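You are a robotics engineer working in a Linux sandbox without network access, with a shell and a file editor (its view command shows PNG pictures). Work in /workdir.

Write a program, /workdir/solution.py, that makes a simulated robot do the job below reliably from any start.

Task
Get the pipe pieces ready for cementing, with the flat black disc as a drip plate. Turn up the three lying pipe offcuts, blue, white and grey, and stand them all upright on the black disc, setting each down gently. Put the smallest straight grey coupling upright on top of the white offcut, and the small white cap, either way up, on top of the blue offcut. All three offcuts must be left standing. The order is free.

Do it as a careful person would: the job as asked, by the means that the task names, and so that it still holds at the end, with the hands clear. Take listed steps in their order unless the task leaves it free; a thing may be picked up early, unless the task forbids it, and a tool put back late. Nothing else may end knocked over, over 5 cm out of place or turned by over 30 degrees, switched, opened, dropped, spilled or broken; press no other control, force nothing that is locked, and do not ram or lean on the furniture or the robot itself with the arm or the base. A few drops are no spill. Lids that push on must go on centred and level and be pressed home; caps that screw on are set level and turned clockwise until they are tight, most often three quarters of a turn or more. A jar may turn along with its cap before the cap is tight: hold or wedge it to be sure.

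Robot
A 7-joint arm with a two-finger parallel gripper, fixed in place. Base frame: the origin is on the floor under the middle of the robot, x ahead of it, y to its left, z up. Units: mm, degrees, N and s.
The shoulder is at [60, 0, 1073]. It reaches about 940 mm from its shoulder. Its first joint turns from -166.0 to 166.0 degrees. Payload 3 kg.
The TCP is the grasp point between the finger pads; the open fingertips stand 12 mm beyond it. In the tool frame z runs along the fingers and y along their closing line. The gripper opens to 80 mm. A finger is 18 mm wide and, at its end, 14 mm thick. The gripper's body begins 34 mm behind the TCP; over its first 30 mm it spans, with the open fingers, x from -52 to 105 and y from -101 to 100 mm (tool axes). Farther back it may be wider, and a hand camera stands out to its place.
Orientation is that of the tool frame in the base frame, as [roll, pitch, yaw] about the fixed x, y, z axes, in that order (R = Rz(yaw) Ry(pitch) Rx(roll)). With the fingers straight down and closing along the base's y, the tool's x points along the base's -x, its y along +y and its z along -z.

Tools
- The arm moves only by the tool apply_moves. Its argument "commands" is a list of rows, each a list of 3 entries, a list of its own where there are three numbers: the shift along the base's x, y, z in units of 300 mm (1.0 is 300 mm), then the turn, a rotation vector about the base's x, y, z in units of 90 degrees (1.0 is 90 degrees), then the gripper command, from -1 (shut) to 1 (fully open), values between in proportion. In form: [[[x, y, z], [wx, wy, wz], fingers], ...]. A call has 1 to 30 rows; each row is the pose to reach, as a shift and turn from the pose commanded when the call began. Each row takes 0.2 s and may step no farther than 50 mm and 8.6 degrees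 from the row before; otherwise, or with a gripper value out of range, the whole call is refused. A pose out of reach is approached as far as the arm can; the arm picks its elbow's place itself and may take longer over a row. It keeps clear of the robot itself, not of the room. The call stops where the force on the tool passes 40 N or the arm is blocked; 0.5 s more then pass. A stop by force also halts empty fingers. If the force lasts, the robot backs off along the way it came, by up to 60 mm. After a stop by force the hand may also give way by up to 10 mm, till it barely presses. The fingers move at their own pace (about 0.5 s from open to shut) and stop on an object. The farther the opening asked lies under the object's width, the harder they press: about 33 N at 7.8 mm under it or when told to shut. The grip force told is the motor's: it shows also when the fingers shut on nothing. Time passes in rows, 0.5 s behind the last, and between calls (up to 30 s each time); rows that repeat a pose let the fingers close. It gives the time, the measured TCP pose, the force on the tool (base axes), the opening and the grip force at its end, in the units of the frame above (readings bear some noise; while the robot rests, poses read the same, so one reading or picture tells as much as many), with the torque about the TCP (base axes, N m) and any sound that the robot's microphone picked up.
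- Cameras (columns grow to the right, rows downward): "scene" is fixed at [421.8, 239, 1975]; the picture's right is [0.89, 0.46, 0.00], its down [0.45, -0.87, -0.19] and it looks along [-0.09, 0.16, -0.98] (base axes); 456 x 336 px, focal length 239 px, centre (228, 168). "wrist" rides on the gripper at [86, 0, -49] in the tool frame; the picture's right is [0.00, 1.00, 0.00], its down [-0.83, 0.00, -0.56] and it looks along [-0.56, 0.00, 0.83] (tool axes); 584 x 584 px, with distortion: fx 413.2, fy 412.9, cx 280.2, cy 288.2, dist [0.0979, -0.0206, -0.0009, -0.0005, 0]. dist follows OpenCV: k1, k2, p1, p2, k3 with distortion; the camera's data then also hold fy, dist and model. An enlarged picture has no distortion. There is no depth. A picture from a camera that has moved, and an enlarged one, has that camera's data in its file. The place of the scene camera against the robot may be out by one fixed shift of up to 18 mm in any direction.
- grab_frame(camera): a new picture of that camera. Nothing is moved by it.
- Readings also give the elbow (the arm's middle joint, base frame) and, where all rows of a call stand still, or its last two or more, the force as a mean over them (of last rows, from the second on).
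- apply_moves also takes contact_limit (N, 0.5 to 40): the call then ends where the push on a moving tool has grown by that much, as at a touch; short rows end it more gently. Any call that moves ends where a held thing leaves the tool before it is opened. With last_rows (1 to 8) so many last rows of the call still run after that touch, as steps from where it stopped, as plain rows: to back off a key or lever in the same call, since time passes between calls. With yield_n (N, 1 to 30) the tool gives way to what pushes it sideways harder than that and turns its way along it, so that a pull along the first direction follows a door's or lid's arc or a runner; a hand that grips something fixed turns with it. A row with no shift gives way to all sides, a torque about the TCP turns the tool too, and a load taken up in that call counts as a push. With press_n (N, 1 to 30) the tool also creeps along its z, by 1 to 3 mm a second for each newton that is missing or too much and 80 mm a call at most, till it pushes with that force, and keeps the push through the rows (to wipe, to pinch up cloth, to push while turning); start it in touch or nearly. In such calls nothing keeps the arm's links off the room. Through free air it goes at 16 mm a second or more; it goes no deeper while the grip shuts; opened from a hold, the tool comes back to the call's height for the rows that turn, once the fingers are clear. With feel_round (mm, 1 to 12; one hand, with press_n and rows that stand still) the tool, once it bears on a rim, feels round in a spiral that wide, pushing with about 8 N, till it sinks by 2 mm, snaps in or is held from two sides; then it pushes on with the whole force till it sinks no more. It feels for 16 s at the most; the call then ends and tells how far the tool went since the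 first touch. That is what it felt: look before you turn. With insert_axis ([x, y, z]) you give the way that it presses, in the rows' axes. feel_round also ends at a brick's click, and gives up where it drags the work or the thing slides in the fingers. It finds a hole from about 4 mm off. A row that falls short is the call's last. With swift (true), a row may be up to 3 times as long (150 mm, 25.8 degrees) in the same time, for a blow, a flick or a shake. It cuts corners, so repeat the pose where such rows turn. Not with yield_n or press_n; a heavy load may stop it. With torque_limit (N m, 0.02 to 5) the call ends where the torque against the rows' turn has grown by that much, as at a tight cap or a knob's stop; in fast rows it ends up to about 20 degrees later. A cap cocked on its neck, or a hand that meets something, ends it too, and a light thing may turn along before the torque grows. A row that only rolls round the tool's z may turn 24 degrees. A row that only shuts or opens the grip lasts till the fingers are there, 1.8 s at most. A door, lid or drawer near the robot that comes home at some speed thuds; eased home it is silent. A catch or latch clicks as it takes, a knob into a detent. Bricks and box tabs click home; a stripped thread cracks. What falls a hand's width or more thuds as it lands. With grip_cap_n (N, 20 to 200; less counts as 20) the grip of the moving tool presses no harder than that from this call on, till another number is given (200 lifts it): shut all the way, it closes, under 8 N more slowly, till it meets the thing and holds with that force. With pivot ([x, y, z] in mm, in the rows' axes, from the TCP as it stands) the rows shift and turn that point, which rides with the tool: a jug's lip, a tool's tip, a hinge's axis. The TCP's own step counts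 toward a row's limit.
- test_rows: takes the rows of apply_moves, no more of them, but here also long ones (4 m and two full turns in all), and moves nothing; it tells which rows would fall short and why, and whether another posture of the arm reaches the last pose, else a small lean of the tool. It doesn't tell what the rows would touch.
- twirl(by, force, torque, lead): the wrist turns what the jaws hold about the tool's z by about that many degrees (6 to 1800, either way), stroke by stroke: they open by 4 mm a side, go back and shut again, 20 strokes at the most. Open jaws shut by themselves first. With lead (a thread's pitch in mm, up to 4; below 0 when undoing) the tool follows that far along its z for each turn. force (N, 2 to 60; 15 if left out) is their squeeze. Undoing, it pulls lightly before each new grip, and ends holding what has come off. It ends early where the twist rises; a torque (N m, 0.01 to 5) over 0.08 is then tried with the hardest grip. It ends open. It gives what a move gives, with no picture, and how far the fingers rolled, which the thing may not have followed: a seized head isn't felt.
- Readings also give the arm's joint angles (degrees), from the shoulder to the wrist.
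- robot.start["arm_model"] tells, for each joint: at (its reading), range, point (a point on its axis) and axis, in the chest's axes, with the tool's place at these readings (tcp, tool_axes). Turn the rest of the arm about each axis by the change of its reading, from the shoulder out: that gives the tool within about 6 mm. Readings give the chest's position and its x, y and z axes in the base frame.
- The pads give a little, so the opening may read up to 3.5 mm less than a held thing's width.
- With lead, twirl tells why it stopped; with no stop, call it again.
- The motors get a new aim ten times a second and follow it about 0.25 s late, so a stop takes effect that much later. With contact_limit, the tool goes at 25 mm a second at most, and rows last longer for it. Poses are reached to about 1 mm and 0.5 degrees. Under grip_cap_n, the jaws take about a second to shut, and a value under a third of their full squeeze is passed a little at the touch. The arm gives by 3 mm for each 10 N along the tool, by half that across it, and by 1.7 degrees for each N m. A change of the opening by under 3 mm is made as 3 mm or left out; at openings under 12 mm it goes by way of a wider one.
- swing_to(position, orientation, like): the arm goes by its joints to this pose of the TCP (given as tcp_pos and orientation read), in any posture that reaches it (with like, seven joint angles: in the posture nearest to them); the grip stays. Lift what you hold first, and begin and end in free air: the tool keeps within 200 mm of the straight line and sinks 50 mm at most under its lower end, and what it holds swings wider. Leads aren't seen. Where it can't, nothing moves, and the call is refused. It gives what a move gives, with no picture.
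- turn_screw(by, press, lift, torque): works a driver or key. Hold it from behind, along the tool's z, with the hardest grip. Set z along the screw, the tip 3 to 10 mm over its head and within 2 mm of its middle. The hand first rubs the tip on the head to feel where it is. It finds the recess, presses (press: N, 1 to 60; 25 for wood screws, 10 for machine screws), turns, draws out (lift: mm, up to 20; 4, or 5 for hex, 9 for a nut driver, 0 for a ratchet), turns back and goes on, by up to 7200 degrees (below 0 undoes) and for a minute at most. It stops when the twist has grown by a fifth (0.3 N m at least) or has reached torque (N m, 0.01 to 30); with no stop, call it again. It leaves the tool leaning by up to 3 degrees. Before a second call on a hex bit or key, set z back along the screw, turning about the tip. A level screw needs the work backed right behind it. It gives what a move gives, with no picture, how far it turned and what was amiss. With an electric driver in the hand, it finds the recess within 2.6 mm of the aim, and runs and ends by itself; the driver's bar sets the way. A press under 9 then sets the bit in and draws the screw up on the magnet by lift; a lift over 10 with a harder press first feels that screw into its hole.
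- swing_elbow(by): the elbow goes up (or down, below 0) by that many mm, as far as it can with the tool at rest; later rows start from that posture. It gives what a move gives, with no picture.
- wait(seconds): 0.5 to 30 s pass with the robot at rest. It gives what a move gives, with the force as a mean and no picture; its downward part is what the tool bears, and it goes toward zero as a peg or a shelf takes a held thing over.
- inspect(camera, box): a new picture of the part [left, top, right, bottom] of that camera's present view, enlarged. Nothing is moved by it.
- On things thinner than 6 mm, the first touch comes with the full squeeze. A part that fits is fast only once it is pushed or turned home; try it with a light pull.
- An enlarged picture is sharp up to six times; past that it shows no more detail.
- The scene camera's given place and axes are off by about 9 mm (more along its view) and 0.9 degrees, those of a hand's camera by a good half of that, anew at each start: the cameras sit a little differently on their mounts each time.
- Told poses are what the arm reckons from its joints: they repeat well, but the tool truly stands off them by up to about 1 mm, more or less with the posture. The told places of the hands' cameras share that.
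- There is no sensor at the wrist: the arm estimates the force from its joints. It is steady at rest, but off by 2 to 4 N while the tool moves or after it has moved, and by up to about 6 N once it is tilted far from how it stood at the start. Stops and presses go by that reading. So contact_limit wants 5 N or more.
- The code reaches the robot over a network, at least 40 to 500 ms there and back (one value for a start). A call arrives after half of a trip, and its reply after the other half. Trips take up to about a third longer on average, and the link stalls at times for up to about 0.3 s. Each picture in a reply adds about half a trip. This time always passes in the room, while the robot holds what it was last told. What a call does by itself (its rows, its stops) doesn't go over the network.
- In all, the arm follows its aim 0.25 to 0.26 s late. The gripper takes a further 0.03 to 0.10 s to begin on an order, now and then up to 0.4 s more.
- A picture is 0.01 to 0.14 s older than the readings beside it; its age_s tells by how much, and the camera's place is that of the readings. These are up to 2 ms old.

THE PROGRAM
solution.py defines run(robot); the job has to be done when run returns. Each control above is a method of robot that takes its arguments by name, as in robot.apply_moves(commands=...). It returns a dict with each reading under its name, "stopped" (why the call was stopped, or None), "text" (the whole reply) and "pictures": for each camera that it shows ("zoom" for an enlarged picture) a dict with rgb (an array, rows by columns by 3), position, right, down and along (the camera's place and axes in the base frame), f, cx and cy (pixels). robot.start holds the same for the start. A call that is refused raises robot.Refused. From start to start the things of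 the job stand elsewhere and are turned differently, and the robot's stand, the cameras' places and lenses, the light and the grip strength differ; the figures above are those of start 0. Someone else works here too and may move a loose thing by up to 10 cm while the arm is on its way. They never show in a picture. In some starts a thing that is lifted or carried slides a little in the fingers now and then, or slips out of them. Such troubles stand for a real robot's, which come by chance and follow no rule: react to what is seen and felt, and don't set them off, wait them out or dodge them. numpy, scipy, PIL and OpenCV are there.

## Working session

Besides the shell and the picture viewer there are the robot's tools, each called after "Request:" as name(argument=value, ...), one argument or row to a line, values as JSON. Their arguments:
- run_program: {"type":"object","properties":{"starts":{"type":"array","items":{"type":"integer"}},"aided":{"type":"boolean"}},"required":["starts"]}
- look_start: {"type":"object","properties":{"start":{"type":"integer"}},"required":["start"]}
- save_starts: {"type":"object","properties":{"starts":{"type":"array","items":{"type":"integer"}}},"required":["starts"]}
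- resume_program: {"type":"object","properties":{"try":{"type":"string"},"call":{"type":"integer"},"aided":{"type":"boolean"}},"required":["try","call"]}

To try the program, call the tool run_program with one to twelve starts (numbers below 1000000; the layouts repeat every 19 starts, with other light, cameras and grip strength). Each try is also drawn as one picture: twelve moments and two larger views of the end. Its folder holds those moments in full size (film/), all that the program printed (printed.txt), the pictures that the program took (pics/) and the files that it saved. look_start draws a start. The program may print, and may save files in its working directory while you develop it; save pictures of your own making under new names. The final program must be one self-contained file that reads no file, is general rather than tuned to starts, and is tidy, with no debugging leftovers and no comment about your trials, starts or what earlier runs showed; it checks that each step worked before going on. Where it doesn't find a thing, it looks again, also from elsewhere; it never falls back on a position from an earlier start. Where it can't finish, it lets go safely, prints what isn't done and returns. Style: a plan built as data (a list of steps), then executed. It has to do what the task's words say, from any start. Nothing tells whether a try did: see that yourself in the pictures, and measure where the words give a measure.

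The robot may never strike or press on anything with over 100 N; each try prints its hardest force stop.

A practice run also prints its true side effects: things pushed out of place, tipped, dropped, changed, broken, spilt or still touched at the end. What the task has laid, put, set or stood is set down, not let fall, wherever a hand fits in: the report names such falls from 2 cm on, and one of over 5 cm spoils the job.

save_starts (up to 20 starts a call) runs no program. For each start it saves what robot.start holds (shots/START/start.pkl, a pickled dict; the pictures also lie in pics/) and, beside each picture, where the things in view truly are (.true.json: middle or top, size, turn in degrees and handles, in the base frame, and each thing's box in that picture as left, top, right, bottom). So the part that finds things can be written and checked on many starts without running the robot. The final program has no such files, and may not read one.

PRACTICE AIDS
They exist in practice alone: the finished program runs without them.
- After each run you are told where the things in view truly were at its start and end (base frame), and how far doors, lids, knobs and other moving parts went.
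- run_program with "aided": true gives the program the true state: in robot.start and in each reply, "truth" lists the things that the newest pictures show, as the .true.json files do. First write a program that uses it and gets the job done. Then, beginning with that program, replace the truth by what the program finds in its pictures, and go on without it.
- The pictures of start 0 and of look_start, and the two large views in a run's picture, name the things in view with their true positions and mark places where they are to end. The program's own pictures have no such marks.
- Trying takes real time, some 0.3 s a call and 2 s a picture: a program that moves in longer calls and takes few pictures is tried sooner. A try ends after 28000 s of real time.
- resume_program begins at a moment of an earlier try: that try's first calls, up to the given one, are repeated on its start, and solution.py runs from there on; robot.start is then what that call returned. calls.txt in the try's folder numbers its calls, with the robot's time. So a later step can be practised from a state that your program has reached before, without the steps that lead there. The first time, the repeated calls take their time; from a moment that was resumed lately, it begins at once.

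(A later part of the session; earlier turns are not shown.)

View /tmp/a.png

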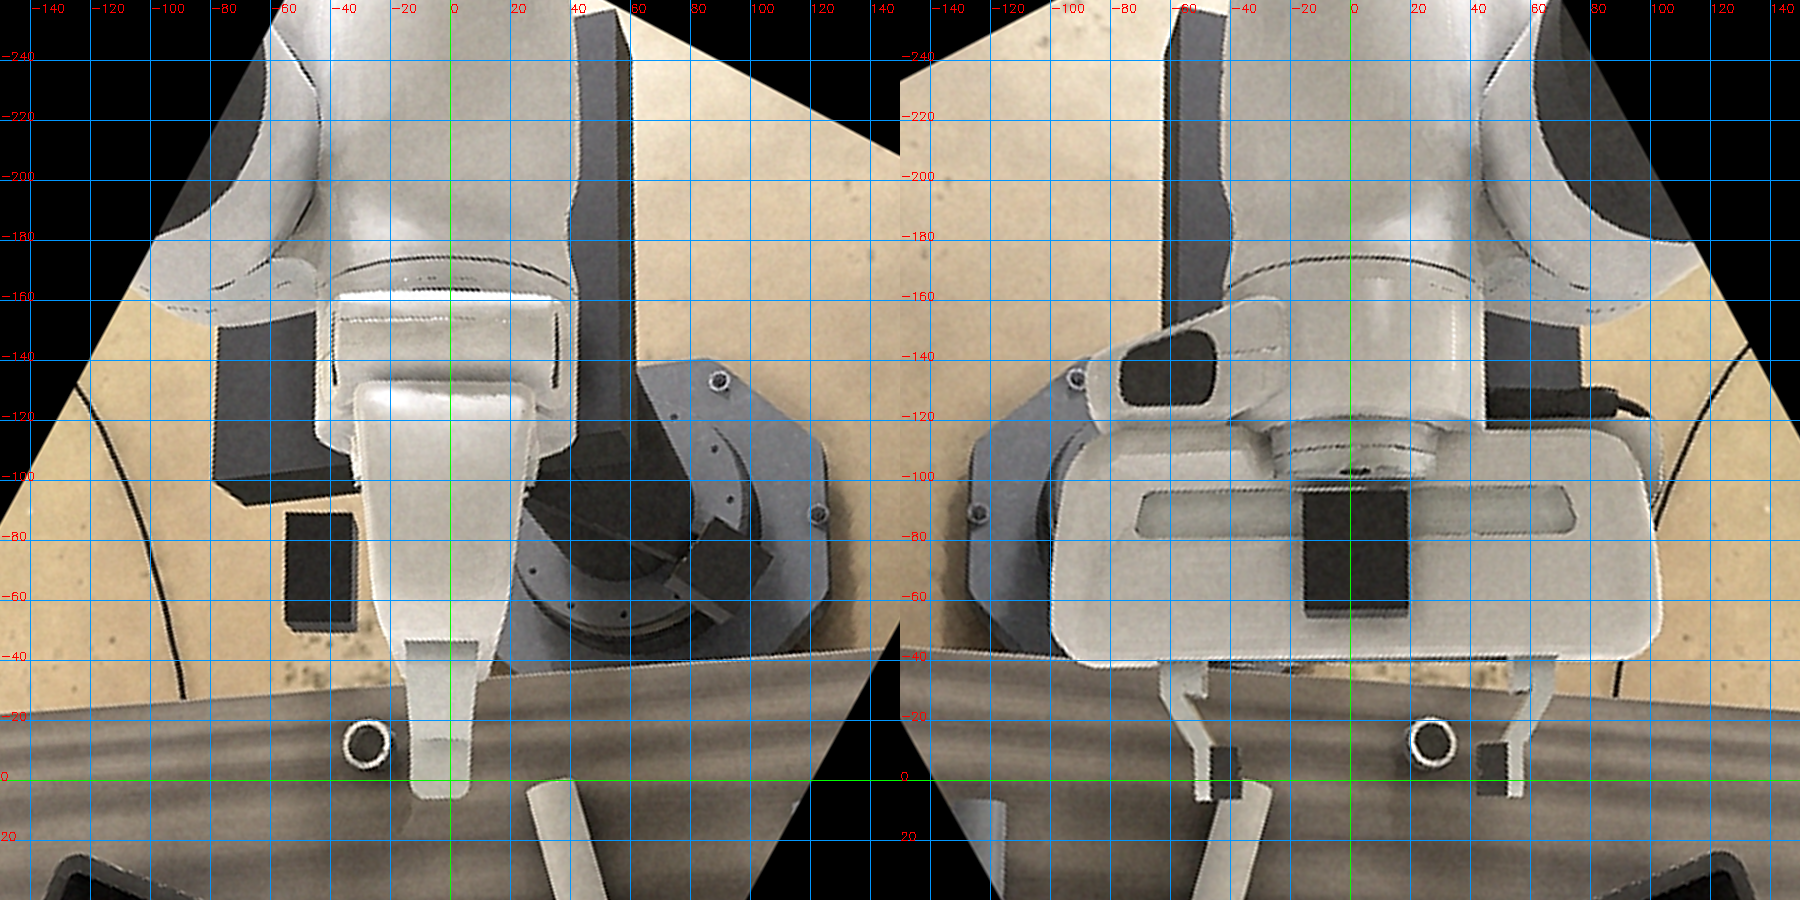

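```bash
cd /workdir; cat > solution.py <<'E'
import numpy as np, pickle
from scipy.spatial.transform import Rotation as Rot
def pose(r): return np.array(r['tcp_pos'],float), Rot.from_euler('xyz',r['orientation'],degrees=True)
def tool(az,tilt):
    return Rot.from_euler('z',az,degrees=True)*Rot.from_euler('y',-tilt,degrees=True)*Rot.from_euler('xyz',[180,0,180],degrees=True)
def run(robot):
    st={'r':robot.start,'g':1.0}; log=[]
    def go(p,R,g=None):
        if g is not None: st['g']=g
        p0,R0=pose(st['r']); dp=np.array(p)-p0; w=(R*R0.inv()).as_rotvec(degrees=True)
        n=int(max(np.linalg.norm(dp)/40,np.linalg.norm(w)/7.5,1))+1
        rows=[[list(dp*k/n/300),list(w*k/n/90),st['g']] for k in list(range(1,n+1))+[n,n]]
        r=robot.apply_moves(commands=rows); st['r']=r
        print('GO',p,'->',r['tcp_pos'],r['orientation'],r['force'],r['joint angles'],r['stopped']); return r
    def look(cam,az,tilt,g=None):
        R=tool(az,tilt); go(np.array(cam)-R.apply([86,0,-49]),R,g)
        r=robot.grab_frame(camera='wrist'); log.append((st['r'],r)); print([k for k in r], r['text'])
    look([560,-180,1150],0,45)
    look([620,220,1300],0,-34)
    look([540,340,1120],0,-34)
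    look([580,350,1120],90,-34)
    look([436,-166,1120],90,-34)
    look([436,-166,1000],90,-34)
    look([436,-166,1000],0,-34)
    look([400,-280,1000],0,-20)
    look([400,-450,1000],0,-20,g=0)
    look([400,-110,1020],0,-20,g=-0.9)
    look([700,-180,1100],0,0,g=1)
    pickle.dump(log,open('log.pkl','wb'))
E
```

```text
(no output)
```

Request:
run_program(
  starts=[2],
)

```text
start 2: the program ran to its end; ended at 40 s after 22 calls; force stops 1, the hardest at 45 N; side effects: none; picture: runs/003_start2/film.png
truly, at the start (base frame, mm): pipe offcut middle [510.0, -110.0, 875.0], turned -90.0 degrees; reactor disc middle [844.0, -178.0, 863.0], turned -145.0 degrees; pipe coupling middle [581.0, 351.0, 884.0], turned 179.0 degrees; pipe offcut middle [520.0, -280.0, 875.0], turned -90.0 degrees; pipe offcut middle [495.0, -450.0, 875.0], turned -90.0 degrees; end cap middle [436.0, -166.0, 868.0], turned -4.0 degrees; small parts bin middle [875.0, -210.0, 1230.0], turned -180.0 degrees; flare nut middle [875.0, -210.0, 1214.0], turned 56.0 degrees
truly, at the end (base frame, mm): pipe offcut middle [510.0, -110.0, 875.0], turned -90.0 degrees; reactor disc middle [844.0, -178.0, 863.0], turned -145.0 degrees; pipe coupling middle [581.0, 351.0, 884.0], turned 179.0 degrees; pipe offcut middle [520.0, -280.0, 875.0], turned -90.0 degrees; pipe offcut middle [495.0, -450.0, 875.0], turned -90.0 degrees; end cap middle [436.0, -166.0, 868.0], turned -4.0 degrees; flare nut middle [875.0, -210.0, 1214.0], turned 56.0 degrees; small parts bin middle [875.0, -210.0, 1230.0], turned -180.0 degrees; cable gland middle [875.0, -100.0, 1219.0], turned 123.0 degrees; small parts bin middle [875.0, -100.0, 1230.0], turned -180.0 degrees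; thread tape middle [875.0, -320.0, 1212.0], turned -64.0 degrees; small parts bin middle [875.0, -320.0, 1230.0], turned -180.0 degrees; thread tape middle [875.0, 120.0, 1182.0], turned 124.0 degrees; small parts bin middle [875.0, 120.0, 1200.0], turned -180.0 degrees; pipe elbow middle [686.0, 145.0, 883.0], turned -167.0 degrees; flare nut middle [875.0, 230.0, 1184.0], turned 160.0 degrees
GO [ 655.45941546 -180.         1176.1629509 ] -> [655.8, -179.9, 1176.3] [179.9, 44.8, -179.8] [-2.8, -0.8, -0.4] [-9.1, -6.3, -7.1, 125.8, 33.5, 20.1, -44.1] None
['stopped', 'text', 'taken', 'pictures'] taken
GO [ 663.89677897  220.         1211.28656925] -> [661.6, 168.2, 1206.2] [-179.5, -23.6, 179.8] [0.4, -0.8, 1.3] [8.7, 43.4, 13.0, 31.4, -1.8, 128.4, 19.2] None
['stopped', 'text', 'taken', 'pictures'] taken
GO [ 583.89677897  340.         1031.28656925] -> [583.6, 340.2, 1031.2] [179.8, -33.7, 179.9] [-0.4, -1.0, 3.4] [15.7, 37.8, 17.5, 70.1, 7.1, 102.2, 32.3] None
['stopped', 'text', 'taken', 'pictures'] taken
GO [ 580.          393.89677897 1031.28656925] -> [580.3, 393.9, 1031.3] [179.7, -34.4, -89.7] [-3.2, -0.1, 1.3] [30.0, 39.7, 22.7, 68.6, -35.6, 102.1, -37.6] None
['stopped', 'text', 'taken', 'pictures'] taken
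GO [ 436.         -122.10322103 1031.28656925] -> [436.3, -122.4, 1031.4] [-179.8, -34.0, -90.0] [-2.9, -1.1, 1.1] [-6.6, -24.7, 0.5, 153.3, -42.2, 55.4, -70.3] None
['stopped', 'text', 'taken', 'pictures'] taken
GO [ 436.         -122.10322103  911.28656925] -> [435.3, -122.2, 910.8] [-179.8, -34.0, -90.0] [-4.4, -0.7, 0.1] [-10.6, -7.8, 1.0, 156.3, -57.3, 40.7, -51.8] None
['stopped', 'text', 'taken', 'pictures'] taken
GO [ 479.89677897 -166.          911.28656925] -> [480.3, -165.9, 912.1] [179.9, -33.9, 179.9] [-1.2, 0.4, 1.2] [-14.3, 15.6, -3.5, 121.3, -9.0, 75.9, -13.0] None
['stopped', 'text', 'taken', 'pictures'] taken
GO [ 464.05457836 -280.          924.54132926] -> [464.0, -279.9, 923.9] [180.0, -20.3, 180.0] [0.0, 1.6, 1.3] [-22.4, 11.6, -9.2, 124.8, -9.8, 61.6, -25.6] None
['stopped', 'text', 'taken', 'pictures'] taken
GO [ 464.05457836 -450.          924.54132926] -> [463.9, -449.9, 924.6] [180.0, -19.8, 180.0] [-0.8, -0.3, 2.3] [-33.6, 27.5, -12.2, 101.5, -9.1, 65.9, -40.3] None
['stopped', 'text', 'taken', 'pictures'] taken
GO [ 464.05457836 -110.          944.54132926] -> [463.7, -110.2, 944.5] [180.0, -19.8, 180.0] [-0.2, 0.0, 1.5] [-13.8, -0.6, 0.2, 137.0, -5.1, 63.0, -10.4] None
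['stopped', 'text', 'taken', 'pictures'] taken
GO [ 786. -180. 1051.] -> [760.5, -174.8, 1043.2] [179.8, -2.2, -179.8] [-2.0, -0.4, 0.2] [-14.1, 35.4, 0.3, 71.1, -0.5, 75.8, -13.9] stopped in row 10: the force on the tool passed its limit at 45 N (the readings are from after the stop); the commanded pose is now the measured one
['stopped', 'text', 'taken', 'pictures'] taken
```

Request:
save_starts(
  starts=[19,21,40,1000],
)

```text
shots/19: start.pkl, pics/000_scene.true.json, pics/000_wrist.true.json
shots/21: start.pkl, pics/000_scene.true.json, pics/000_wrist.true.json
shots/40: start.pkl, pics/000_scene.true.json, pics/000_wrist.true.json
shots/1000: start.pkl, pics/000_scene.true.json, pics/000_wrist.true.json
```

```bash
cd /workdir; python3 -c "
import pickle,json
from PIL import Image
L=pickle.load(open('runs/003_start2/log.pkl','rb'))
W=Image.new('RGB',(584*3,584*2))
for i,k in enumerate([0,1,3,5,7,9]):
    W.paste(Image.fromarray(L[k][1]['pictures']['wrist']['rgb']),((i%3)*584,(i//3)*584))
W.save('/tmp/a.png')
print(L[1][0]['text'])
for s in (19,21,40,1000):
    print(s,s%19,[ (t['centre']) for t in json.load(open(f'shots/{s}/pics/000_scene.true.json'))['things'][:6]], pickle.load(open(f'shots/{s}/start.pkl','rb'))['tcp_pos'])
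"
```

```text
time_s: 6.4
tcp_pos: [661.6, 168.2, 1206.2]
orientation: [-179.5, -23.6, 179.8]
force: [0.4, -0.8, 1.3]
ft_torque: [0.15, 0.13, 0.16]
grip_width: 80.0
grip_force: 0.1
joint angles: [8.7, 43.4, 13.0, 31.4, -1.8, 128.4, 19.2]
elbow: [330.1, 59.9, 1246.8]
out of reach, approached as far as the arm can: row 10 (row 10: the arm is stretched; short by 15.0 mm and 3.0 degrees)
joints allow a turn about the tool's z of: [100.0, -230.0]
chest position: [0.1, 0.1, 1073.0]
chest axes: [[1.0, 0.0001, -0.0001], [-0.0001, 1.0, 0.0], [0.0001, 0.0, 1.0]]
19 0 [[474.0, 318.0, 875.0], [699.0, 397.0, 863.0], [198.0, 694.0, 884.0], [601.0, 205.0, 875.0], [704.0, 67.0, 875.0], [650.0, 91.0, 868.0]] [311.9, 249.2, 1160.5]
21 2 [[510.0, -110.0, 875.0], [844.0, -178.0, 863.0], [581.0, 350.0, 884.0], [520.0, -280.0, 875.0], [495.0, -450.0, 875.0], [436.0, -166.0, 868.0]] [417.7, 246.8, 1221.2]
40 2 [[510.0, -110.0, 875.0], [844.0, -178.0, 863.0], [581.0, 351.0, 884.0], [520.0, -280.0, 875.0], [495.0, -450.0, 875.0], [436.0, -166.0, 868.0]] [249.5, -315.3, 1182.3]
1000 12 [[510.0, -110.0, 875.0], [684.0, -300.0, 863.0], [581.0, 350.0, 884.0], [520.0, -280.0, 875.0], [495.0, -450.0, 875.0], [425.0, 19.0, 868.0]] [385.3, -125.1, 1196.6]
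```

View /tmp/a.png

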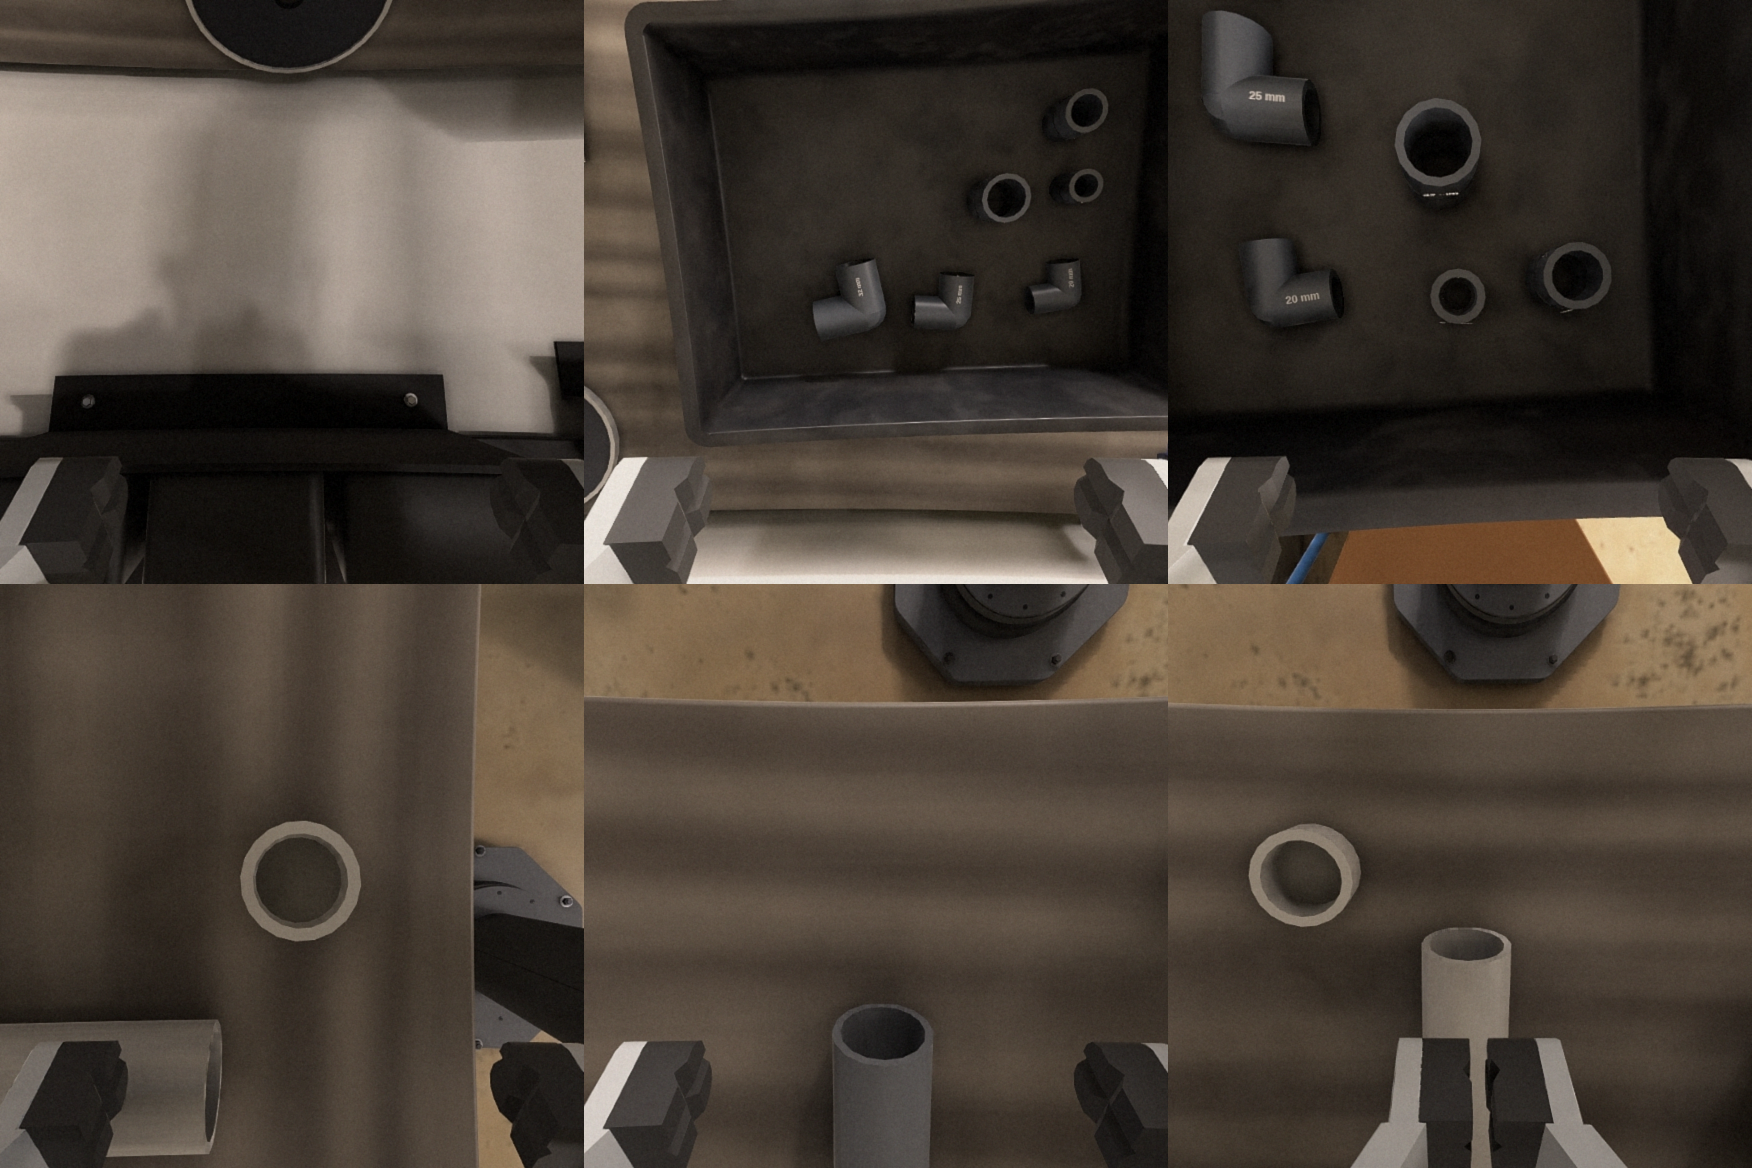

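```bash
mkdir -p /workdir/dev; cd /workdir; cat > dev/m1.py <<'E'
import pickle,numpy as np,cv2
from scipy.spatial.transform import Rotation as Rot
from scipy.optimize import least_squares
from scipy.ndimage import map_coordinates
L=pickle.load(open('runs/003_start2/log.pkl','rb'))
for m,r in L:
    p=r['pictures']['wrist'];R=Rot.from_euler('xyz',m['orientation'],degrees=True).as_matrix()
    print((R.T@(p['position']-m['tcp_pos'])).round(2),(R.T@p['along']).round(4),(R.T@p['right']).round(4))
def proj(p,x,P):
    R=np.c_[p['right'],p['down'],p['along']]; c=p['position']+R@x[:3]; R=R@Rot.from_rotvec(x[3:6],degrees=True).as_matrix()
    q=(P-c)@R; a=q[...,0]/q[...,2]; b=q[...,1]/q[...,2]; r2=a*a+b*b; k1,k2,p1,p2,k3=p['dist']; s=1+k1*r2+k2*r2*r2
    return np.stack([p['cx']+p['f']*(a*s+2*p1*a*b+p2*(r2+2*a*a)),p['cy']+p['fy']*(b*s+p1*(r2+2*b*b)+2*p2*a*b)],-1)
t=np.linspace(0,2*np.pi,72,endpoint=False); U=np.c_[np.cos(t),np.sin(t),0*t]
rings=[([436,-166,876],17,13,[4,5,6,9]),([581,351,903],14,10,[1,2,3]),([523,340,910],16.5,12.5,[1,2,3]),([591,279,920],20,16,[1,2,3]),([844,-178,866],75,71,[10])]
obs=[]
for j,(c,ro,ri,vs) in enumerate(rings):
  for v in vs:
    p=L[v][1]['pictures']['wrist']; g=cv2.GaussianBlur(np.log(p['rgb'].mean(2)+8),(0,0),1).astype('f4')
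    c=np.array(c,float); best=None
    def sm(P):
        u=proj(p,np.zeros(6),P); return map_coordinates(g,[u[...,1],u[...,0]],order=1,mode='nearest')
    D=np.stack(np.meshgrid(np.arange(-14,14,.5),np.arange(-14,14,.5),[0]),-1).reshape(-1,1,3)
    sc=(2*sm(c+D+U*(ro+ri)/2)-sm(c+D+U*(ro+1.5))-sm(c+D+U*(ri-1.5))).mean(1); c2=c+D[sc.argmax(),0]
    for k,(r,sg) in enumerate(((ro,-1),(ri,1))):
        s=np.arange(-2,2,.05); prof=sm(c2+U[:,None]*(r+s)[None,:,None]); d=np.gradient(prof,axis=1)*sg
        px=proj(p,np.zeros(6),c2+U*(r+s[d.argmax(1)])[:,None]); obs.append((j,k,v,px))
def back(p,x,px,z):
    K=np.array([[p['f'],0,p['cx']],[0,p['fy'],p['cy']],[0,0,1]]); n=cv2.undistortPoints(px.reshape(-1,1,2).astype(float),K,np.array(p['dist'])).reshape(-1,2)
    R=np.c_[p['right'],p['down'],p['along']]; c=p['position']+R@x[:3]; R=R@Rot.from_rotvec(x[3:6],degrees=True).as_matrix()
    d=np.c_[n,np.ones(len(n))]@R.T; return c+d*((z-c[2])/d[:,2])[:,None]
def res(x,full=False):
    o=[]
    for j,k,v,px in obs:
        c=np.array(rings[j][0],float); c[:2]+=x[16+2*j:18+2*j]; P=back(L[v][1]['pictures']['wrist'],x,px,c[2])
        o.append(np.linalg.norm(P-c,axis=1)-x[6+2*j+k])
    return o if full else np.concatenate(o+[x[16:]*3])
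x0=np.r_[np.zeros(6),[r[k] for r in rings for k in (1,2)],np.zeros(10)]
s=least_squares(res,x0,loss='soft_l1',f_scale=.3); x=s.x; print(x[:6].round(2),x[6:16].round(2),x[16:].round(2))
for o,r in zip(obs,res(x,True)): print(o[:3],np.median(np.abs(r)).round(2),end='; ')
def rect(v,o,a,b,ra,rb,s,step,gain=1):
    p=L[v][1]['pictures']['wrist']; A,B=np.meshgrid(np.arange(*ra,1/s),np.arange(*rb,1/s))
    u=proj(p,x,np.array(o)+A[...,None]*a+B[...,None]*b).astype('f4'); w=cv2.remap(p['rgb'][...,::-1],u[...,0],u[...,1],cv2.INTER_CUBIC)
    w=(255*(w/255.*gain).clip(0,1)**.6).astype('u1')
    for k in range(ra[0],ra[1],step): cv2.line(w,(int((k-ra[0])*s),0),(int((k-ra[0])*s),2000),(255,150,0),1); cv2.putText(w,str(k),(int((k-ra[0])*s),12),0,.4,(0,0,255))
    for k in range(rb[0],rb[1],step): cv2.line(w,(0,int((k-rb[0])*s)),(2000,int((k-rb[0])*s)),(255,150,0),1); cv2.putText(w,str(k),(0,int((k-rb[0])*s)),0,.4,(0,0,255))
    return w
if __name__=='__main__':
    e1=np.array([np.cos(.0523),np.sin(.0523),0]); e2=np.array([-e1[1],e1[0],0])
    cv2.imwrite('/tmp/a.png',np.hstack([rect(1,[620,220,970],e2,e1,(-225,225),(-175,175),2,25,1.5),rect(1,[620,220,864],e2,e1,(-225,225),(-175,175),2,25,1.5)]))
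    p=L[0][1]['pictures']['wrist']
    print('junction',back(p,x,np.array([[100,72],[480,78],[100,64]]),860))
    print('front',back(L[7][1]['pictures']['wrist'],x,np.array([[100,118],[280,119]]),860))
    print('back',back(L[1][1]['pictures']['wrist'],x,np.array([[300,509],[400,510]]),860))
    for px in ([250,375],[250,430],[250,462],[250,473],[575,342]):
        P=back(p,x,np.array([px]),0)[0]; c=p['position']; d=P-c
        print(px,[ (X,(c+d*(X-c[0])/d[0]).round()[1:]) for X in (930,945,820,805)])
E
python3 dev/m1.py
```

```text
[ 85.59  -0.78 -48.92] [-0.5626  0.0011  0.8266] [-0.001   1.     -0.0019]
[ 86.15  -1.34 -49.32] [-0.5634  0.0045  0.8262] [ 0.0038  1.     -0.0028]
[ 85.74  -0.91 -49.08] [-0.5623  0.0016  0.827 ] [0.0027 1.     0.    ]
[ 87.2   -0.21 -48.76] [-5.638e-01 -8.000e-04  8.259e-01] [2.0e-04 1.0e+00 1.1e-03]
[ 86.69  -0.37 -48.76] [-5.641e-01 -3.000e-04  8.257e-01] [-0.e+00  1.e+00  5.e-04]
[ 86.86  -0.47 -49.01] [-5.641e-01  2.000e-04  8.257e-01] [6.e-04 1.e+00 1.e-04]
[ 85.96  -0.79 -49.22] [-0.5634  0.0026  0.8262] [ 0.0027  1.     -0.0013]
[ 85.74  -0.4  -49.32] [-0.5619  0.0023  0.8272] [ 0.0013  1.     -0.0019]
[ 85.6   -0.8  -49.43] [-0.5629  0.0023  0.8265] [ 0.0017  1.     -0.0015]
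[ 85.57  -0.9  -49.33] [-0.5629  0.0022  0.8265] [ 0.0013  1.     -0.0019]
[ 85.74  -0.44 -48.85] [-0.5628  0.0022  0.8267] [ 0.0013  1.     -0.0018]
[-6.48 -2.7   7.57  0.01  0.18 -0.09] [16.95 12.94 13.99  9.5  16.43 12.06 19.85 15.47 72.84 68.41] [ 0.42 -0.32  0.22 -0.64  0.25 -0.11  0.3   0.01 -0.83 -7.22]
(0, 0, 4) 0.12; (0, 1, 4) 0.18; (0, 0, 5) 0.11; (0, 1, 5) 0.33; (0, 0, 6) 0.13; (0, 1, 6) 0.35; (0, 0, 9) 0.18; (0, 1, 9) 0.31; (1, 0, 1) 0.18; (1, 1, 1) 0.2; (1, 0, 2) 0.13; (1, 1, 2) 0.15; (1, 0, 3) 0.13; (1, 1, 3) 0.14; (2, 0, 1) 0.18; (2, 1, 1) 0.19; (2, 0, 2) 0.13; (2, 1, 2) 0.11; (2, 0, 3) 0.07; (2, 1, 3) 0.13; (3, 0, 1) 0.2; (3, 1, 1) 0.23; (3, 0, 2) 0.14; (3, 1, 2) 0.11; (3, 0, 3) 0.11; (3, 1, 3) 0.11; (4, 0, 10) 1.12; (4, 1, 10) 1.08; junction [[ 939.52380539 -358.8618322   860.        ]
 [ 946.47268273   15.68606603  860.        ]
 [ 928.83917379 -354.33326861  860.        ]]
front [[ 381.81802643 -338.30172418  860.        ]
 [ 381.17323438 -286.21037918  860.        ]]
back [[930.62277659 184.1502227  860.        ]
 [929.63450865 294.75226043 860.        ]]
[250, 375] [(930, array([-204., 1156.])), (945, array([-205., 1156.])), (820, array([-197., 1155.])), (805, array([-196., 1154.]))]
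[250, 430] [(930, array([-203., 1201.])), (945, array([-204., 1204.])), (820, array([-197., 1186.])), (805, array([-196., 1184.]))]
[250, 462] [(930, array([-203., 1226.])), (945, array([-203., 1230.])), (820, array([-196., 1204.])), (805, array([-195., 1201.]))]
[250, 473] [(930, array([-202., 1235.])), (945, array([-203., 1238.])), (820, array([-196., 1210.])), (805, array([-195., 1206.]))]
[575, 342] [(930, array([  75., 1126.])), (945, array([  86., 1125.])), (820, array([-1.000e+00,  1.134e+03])), (805, array([ -11., 1135.]))]
```

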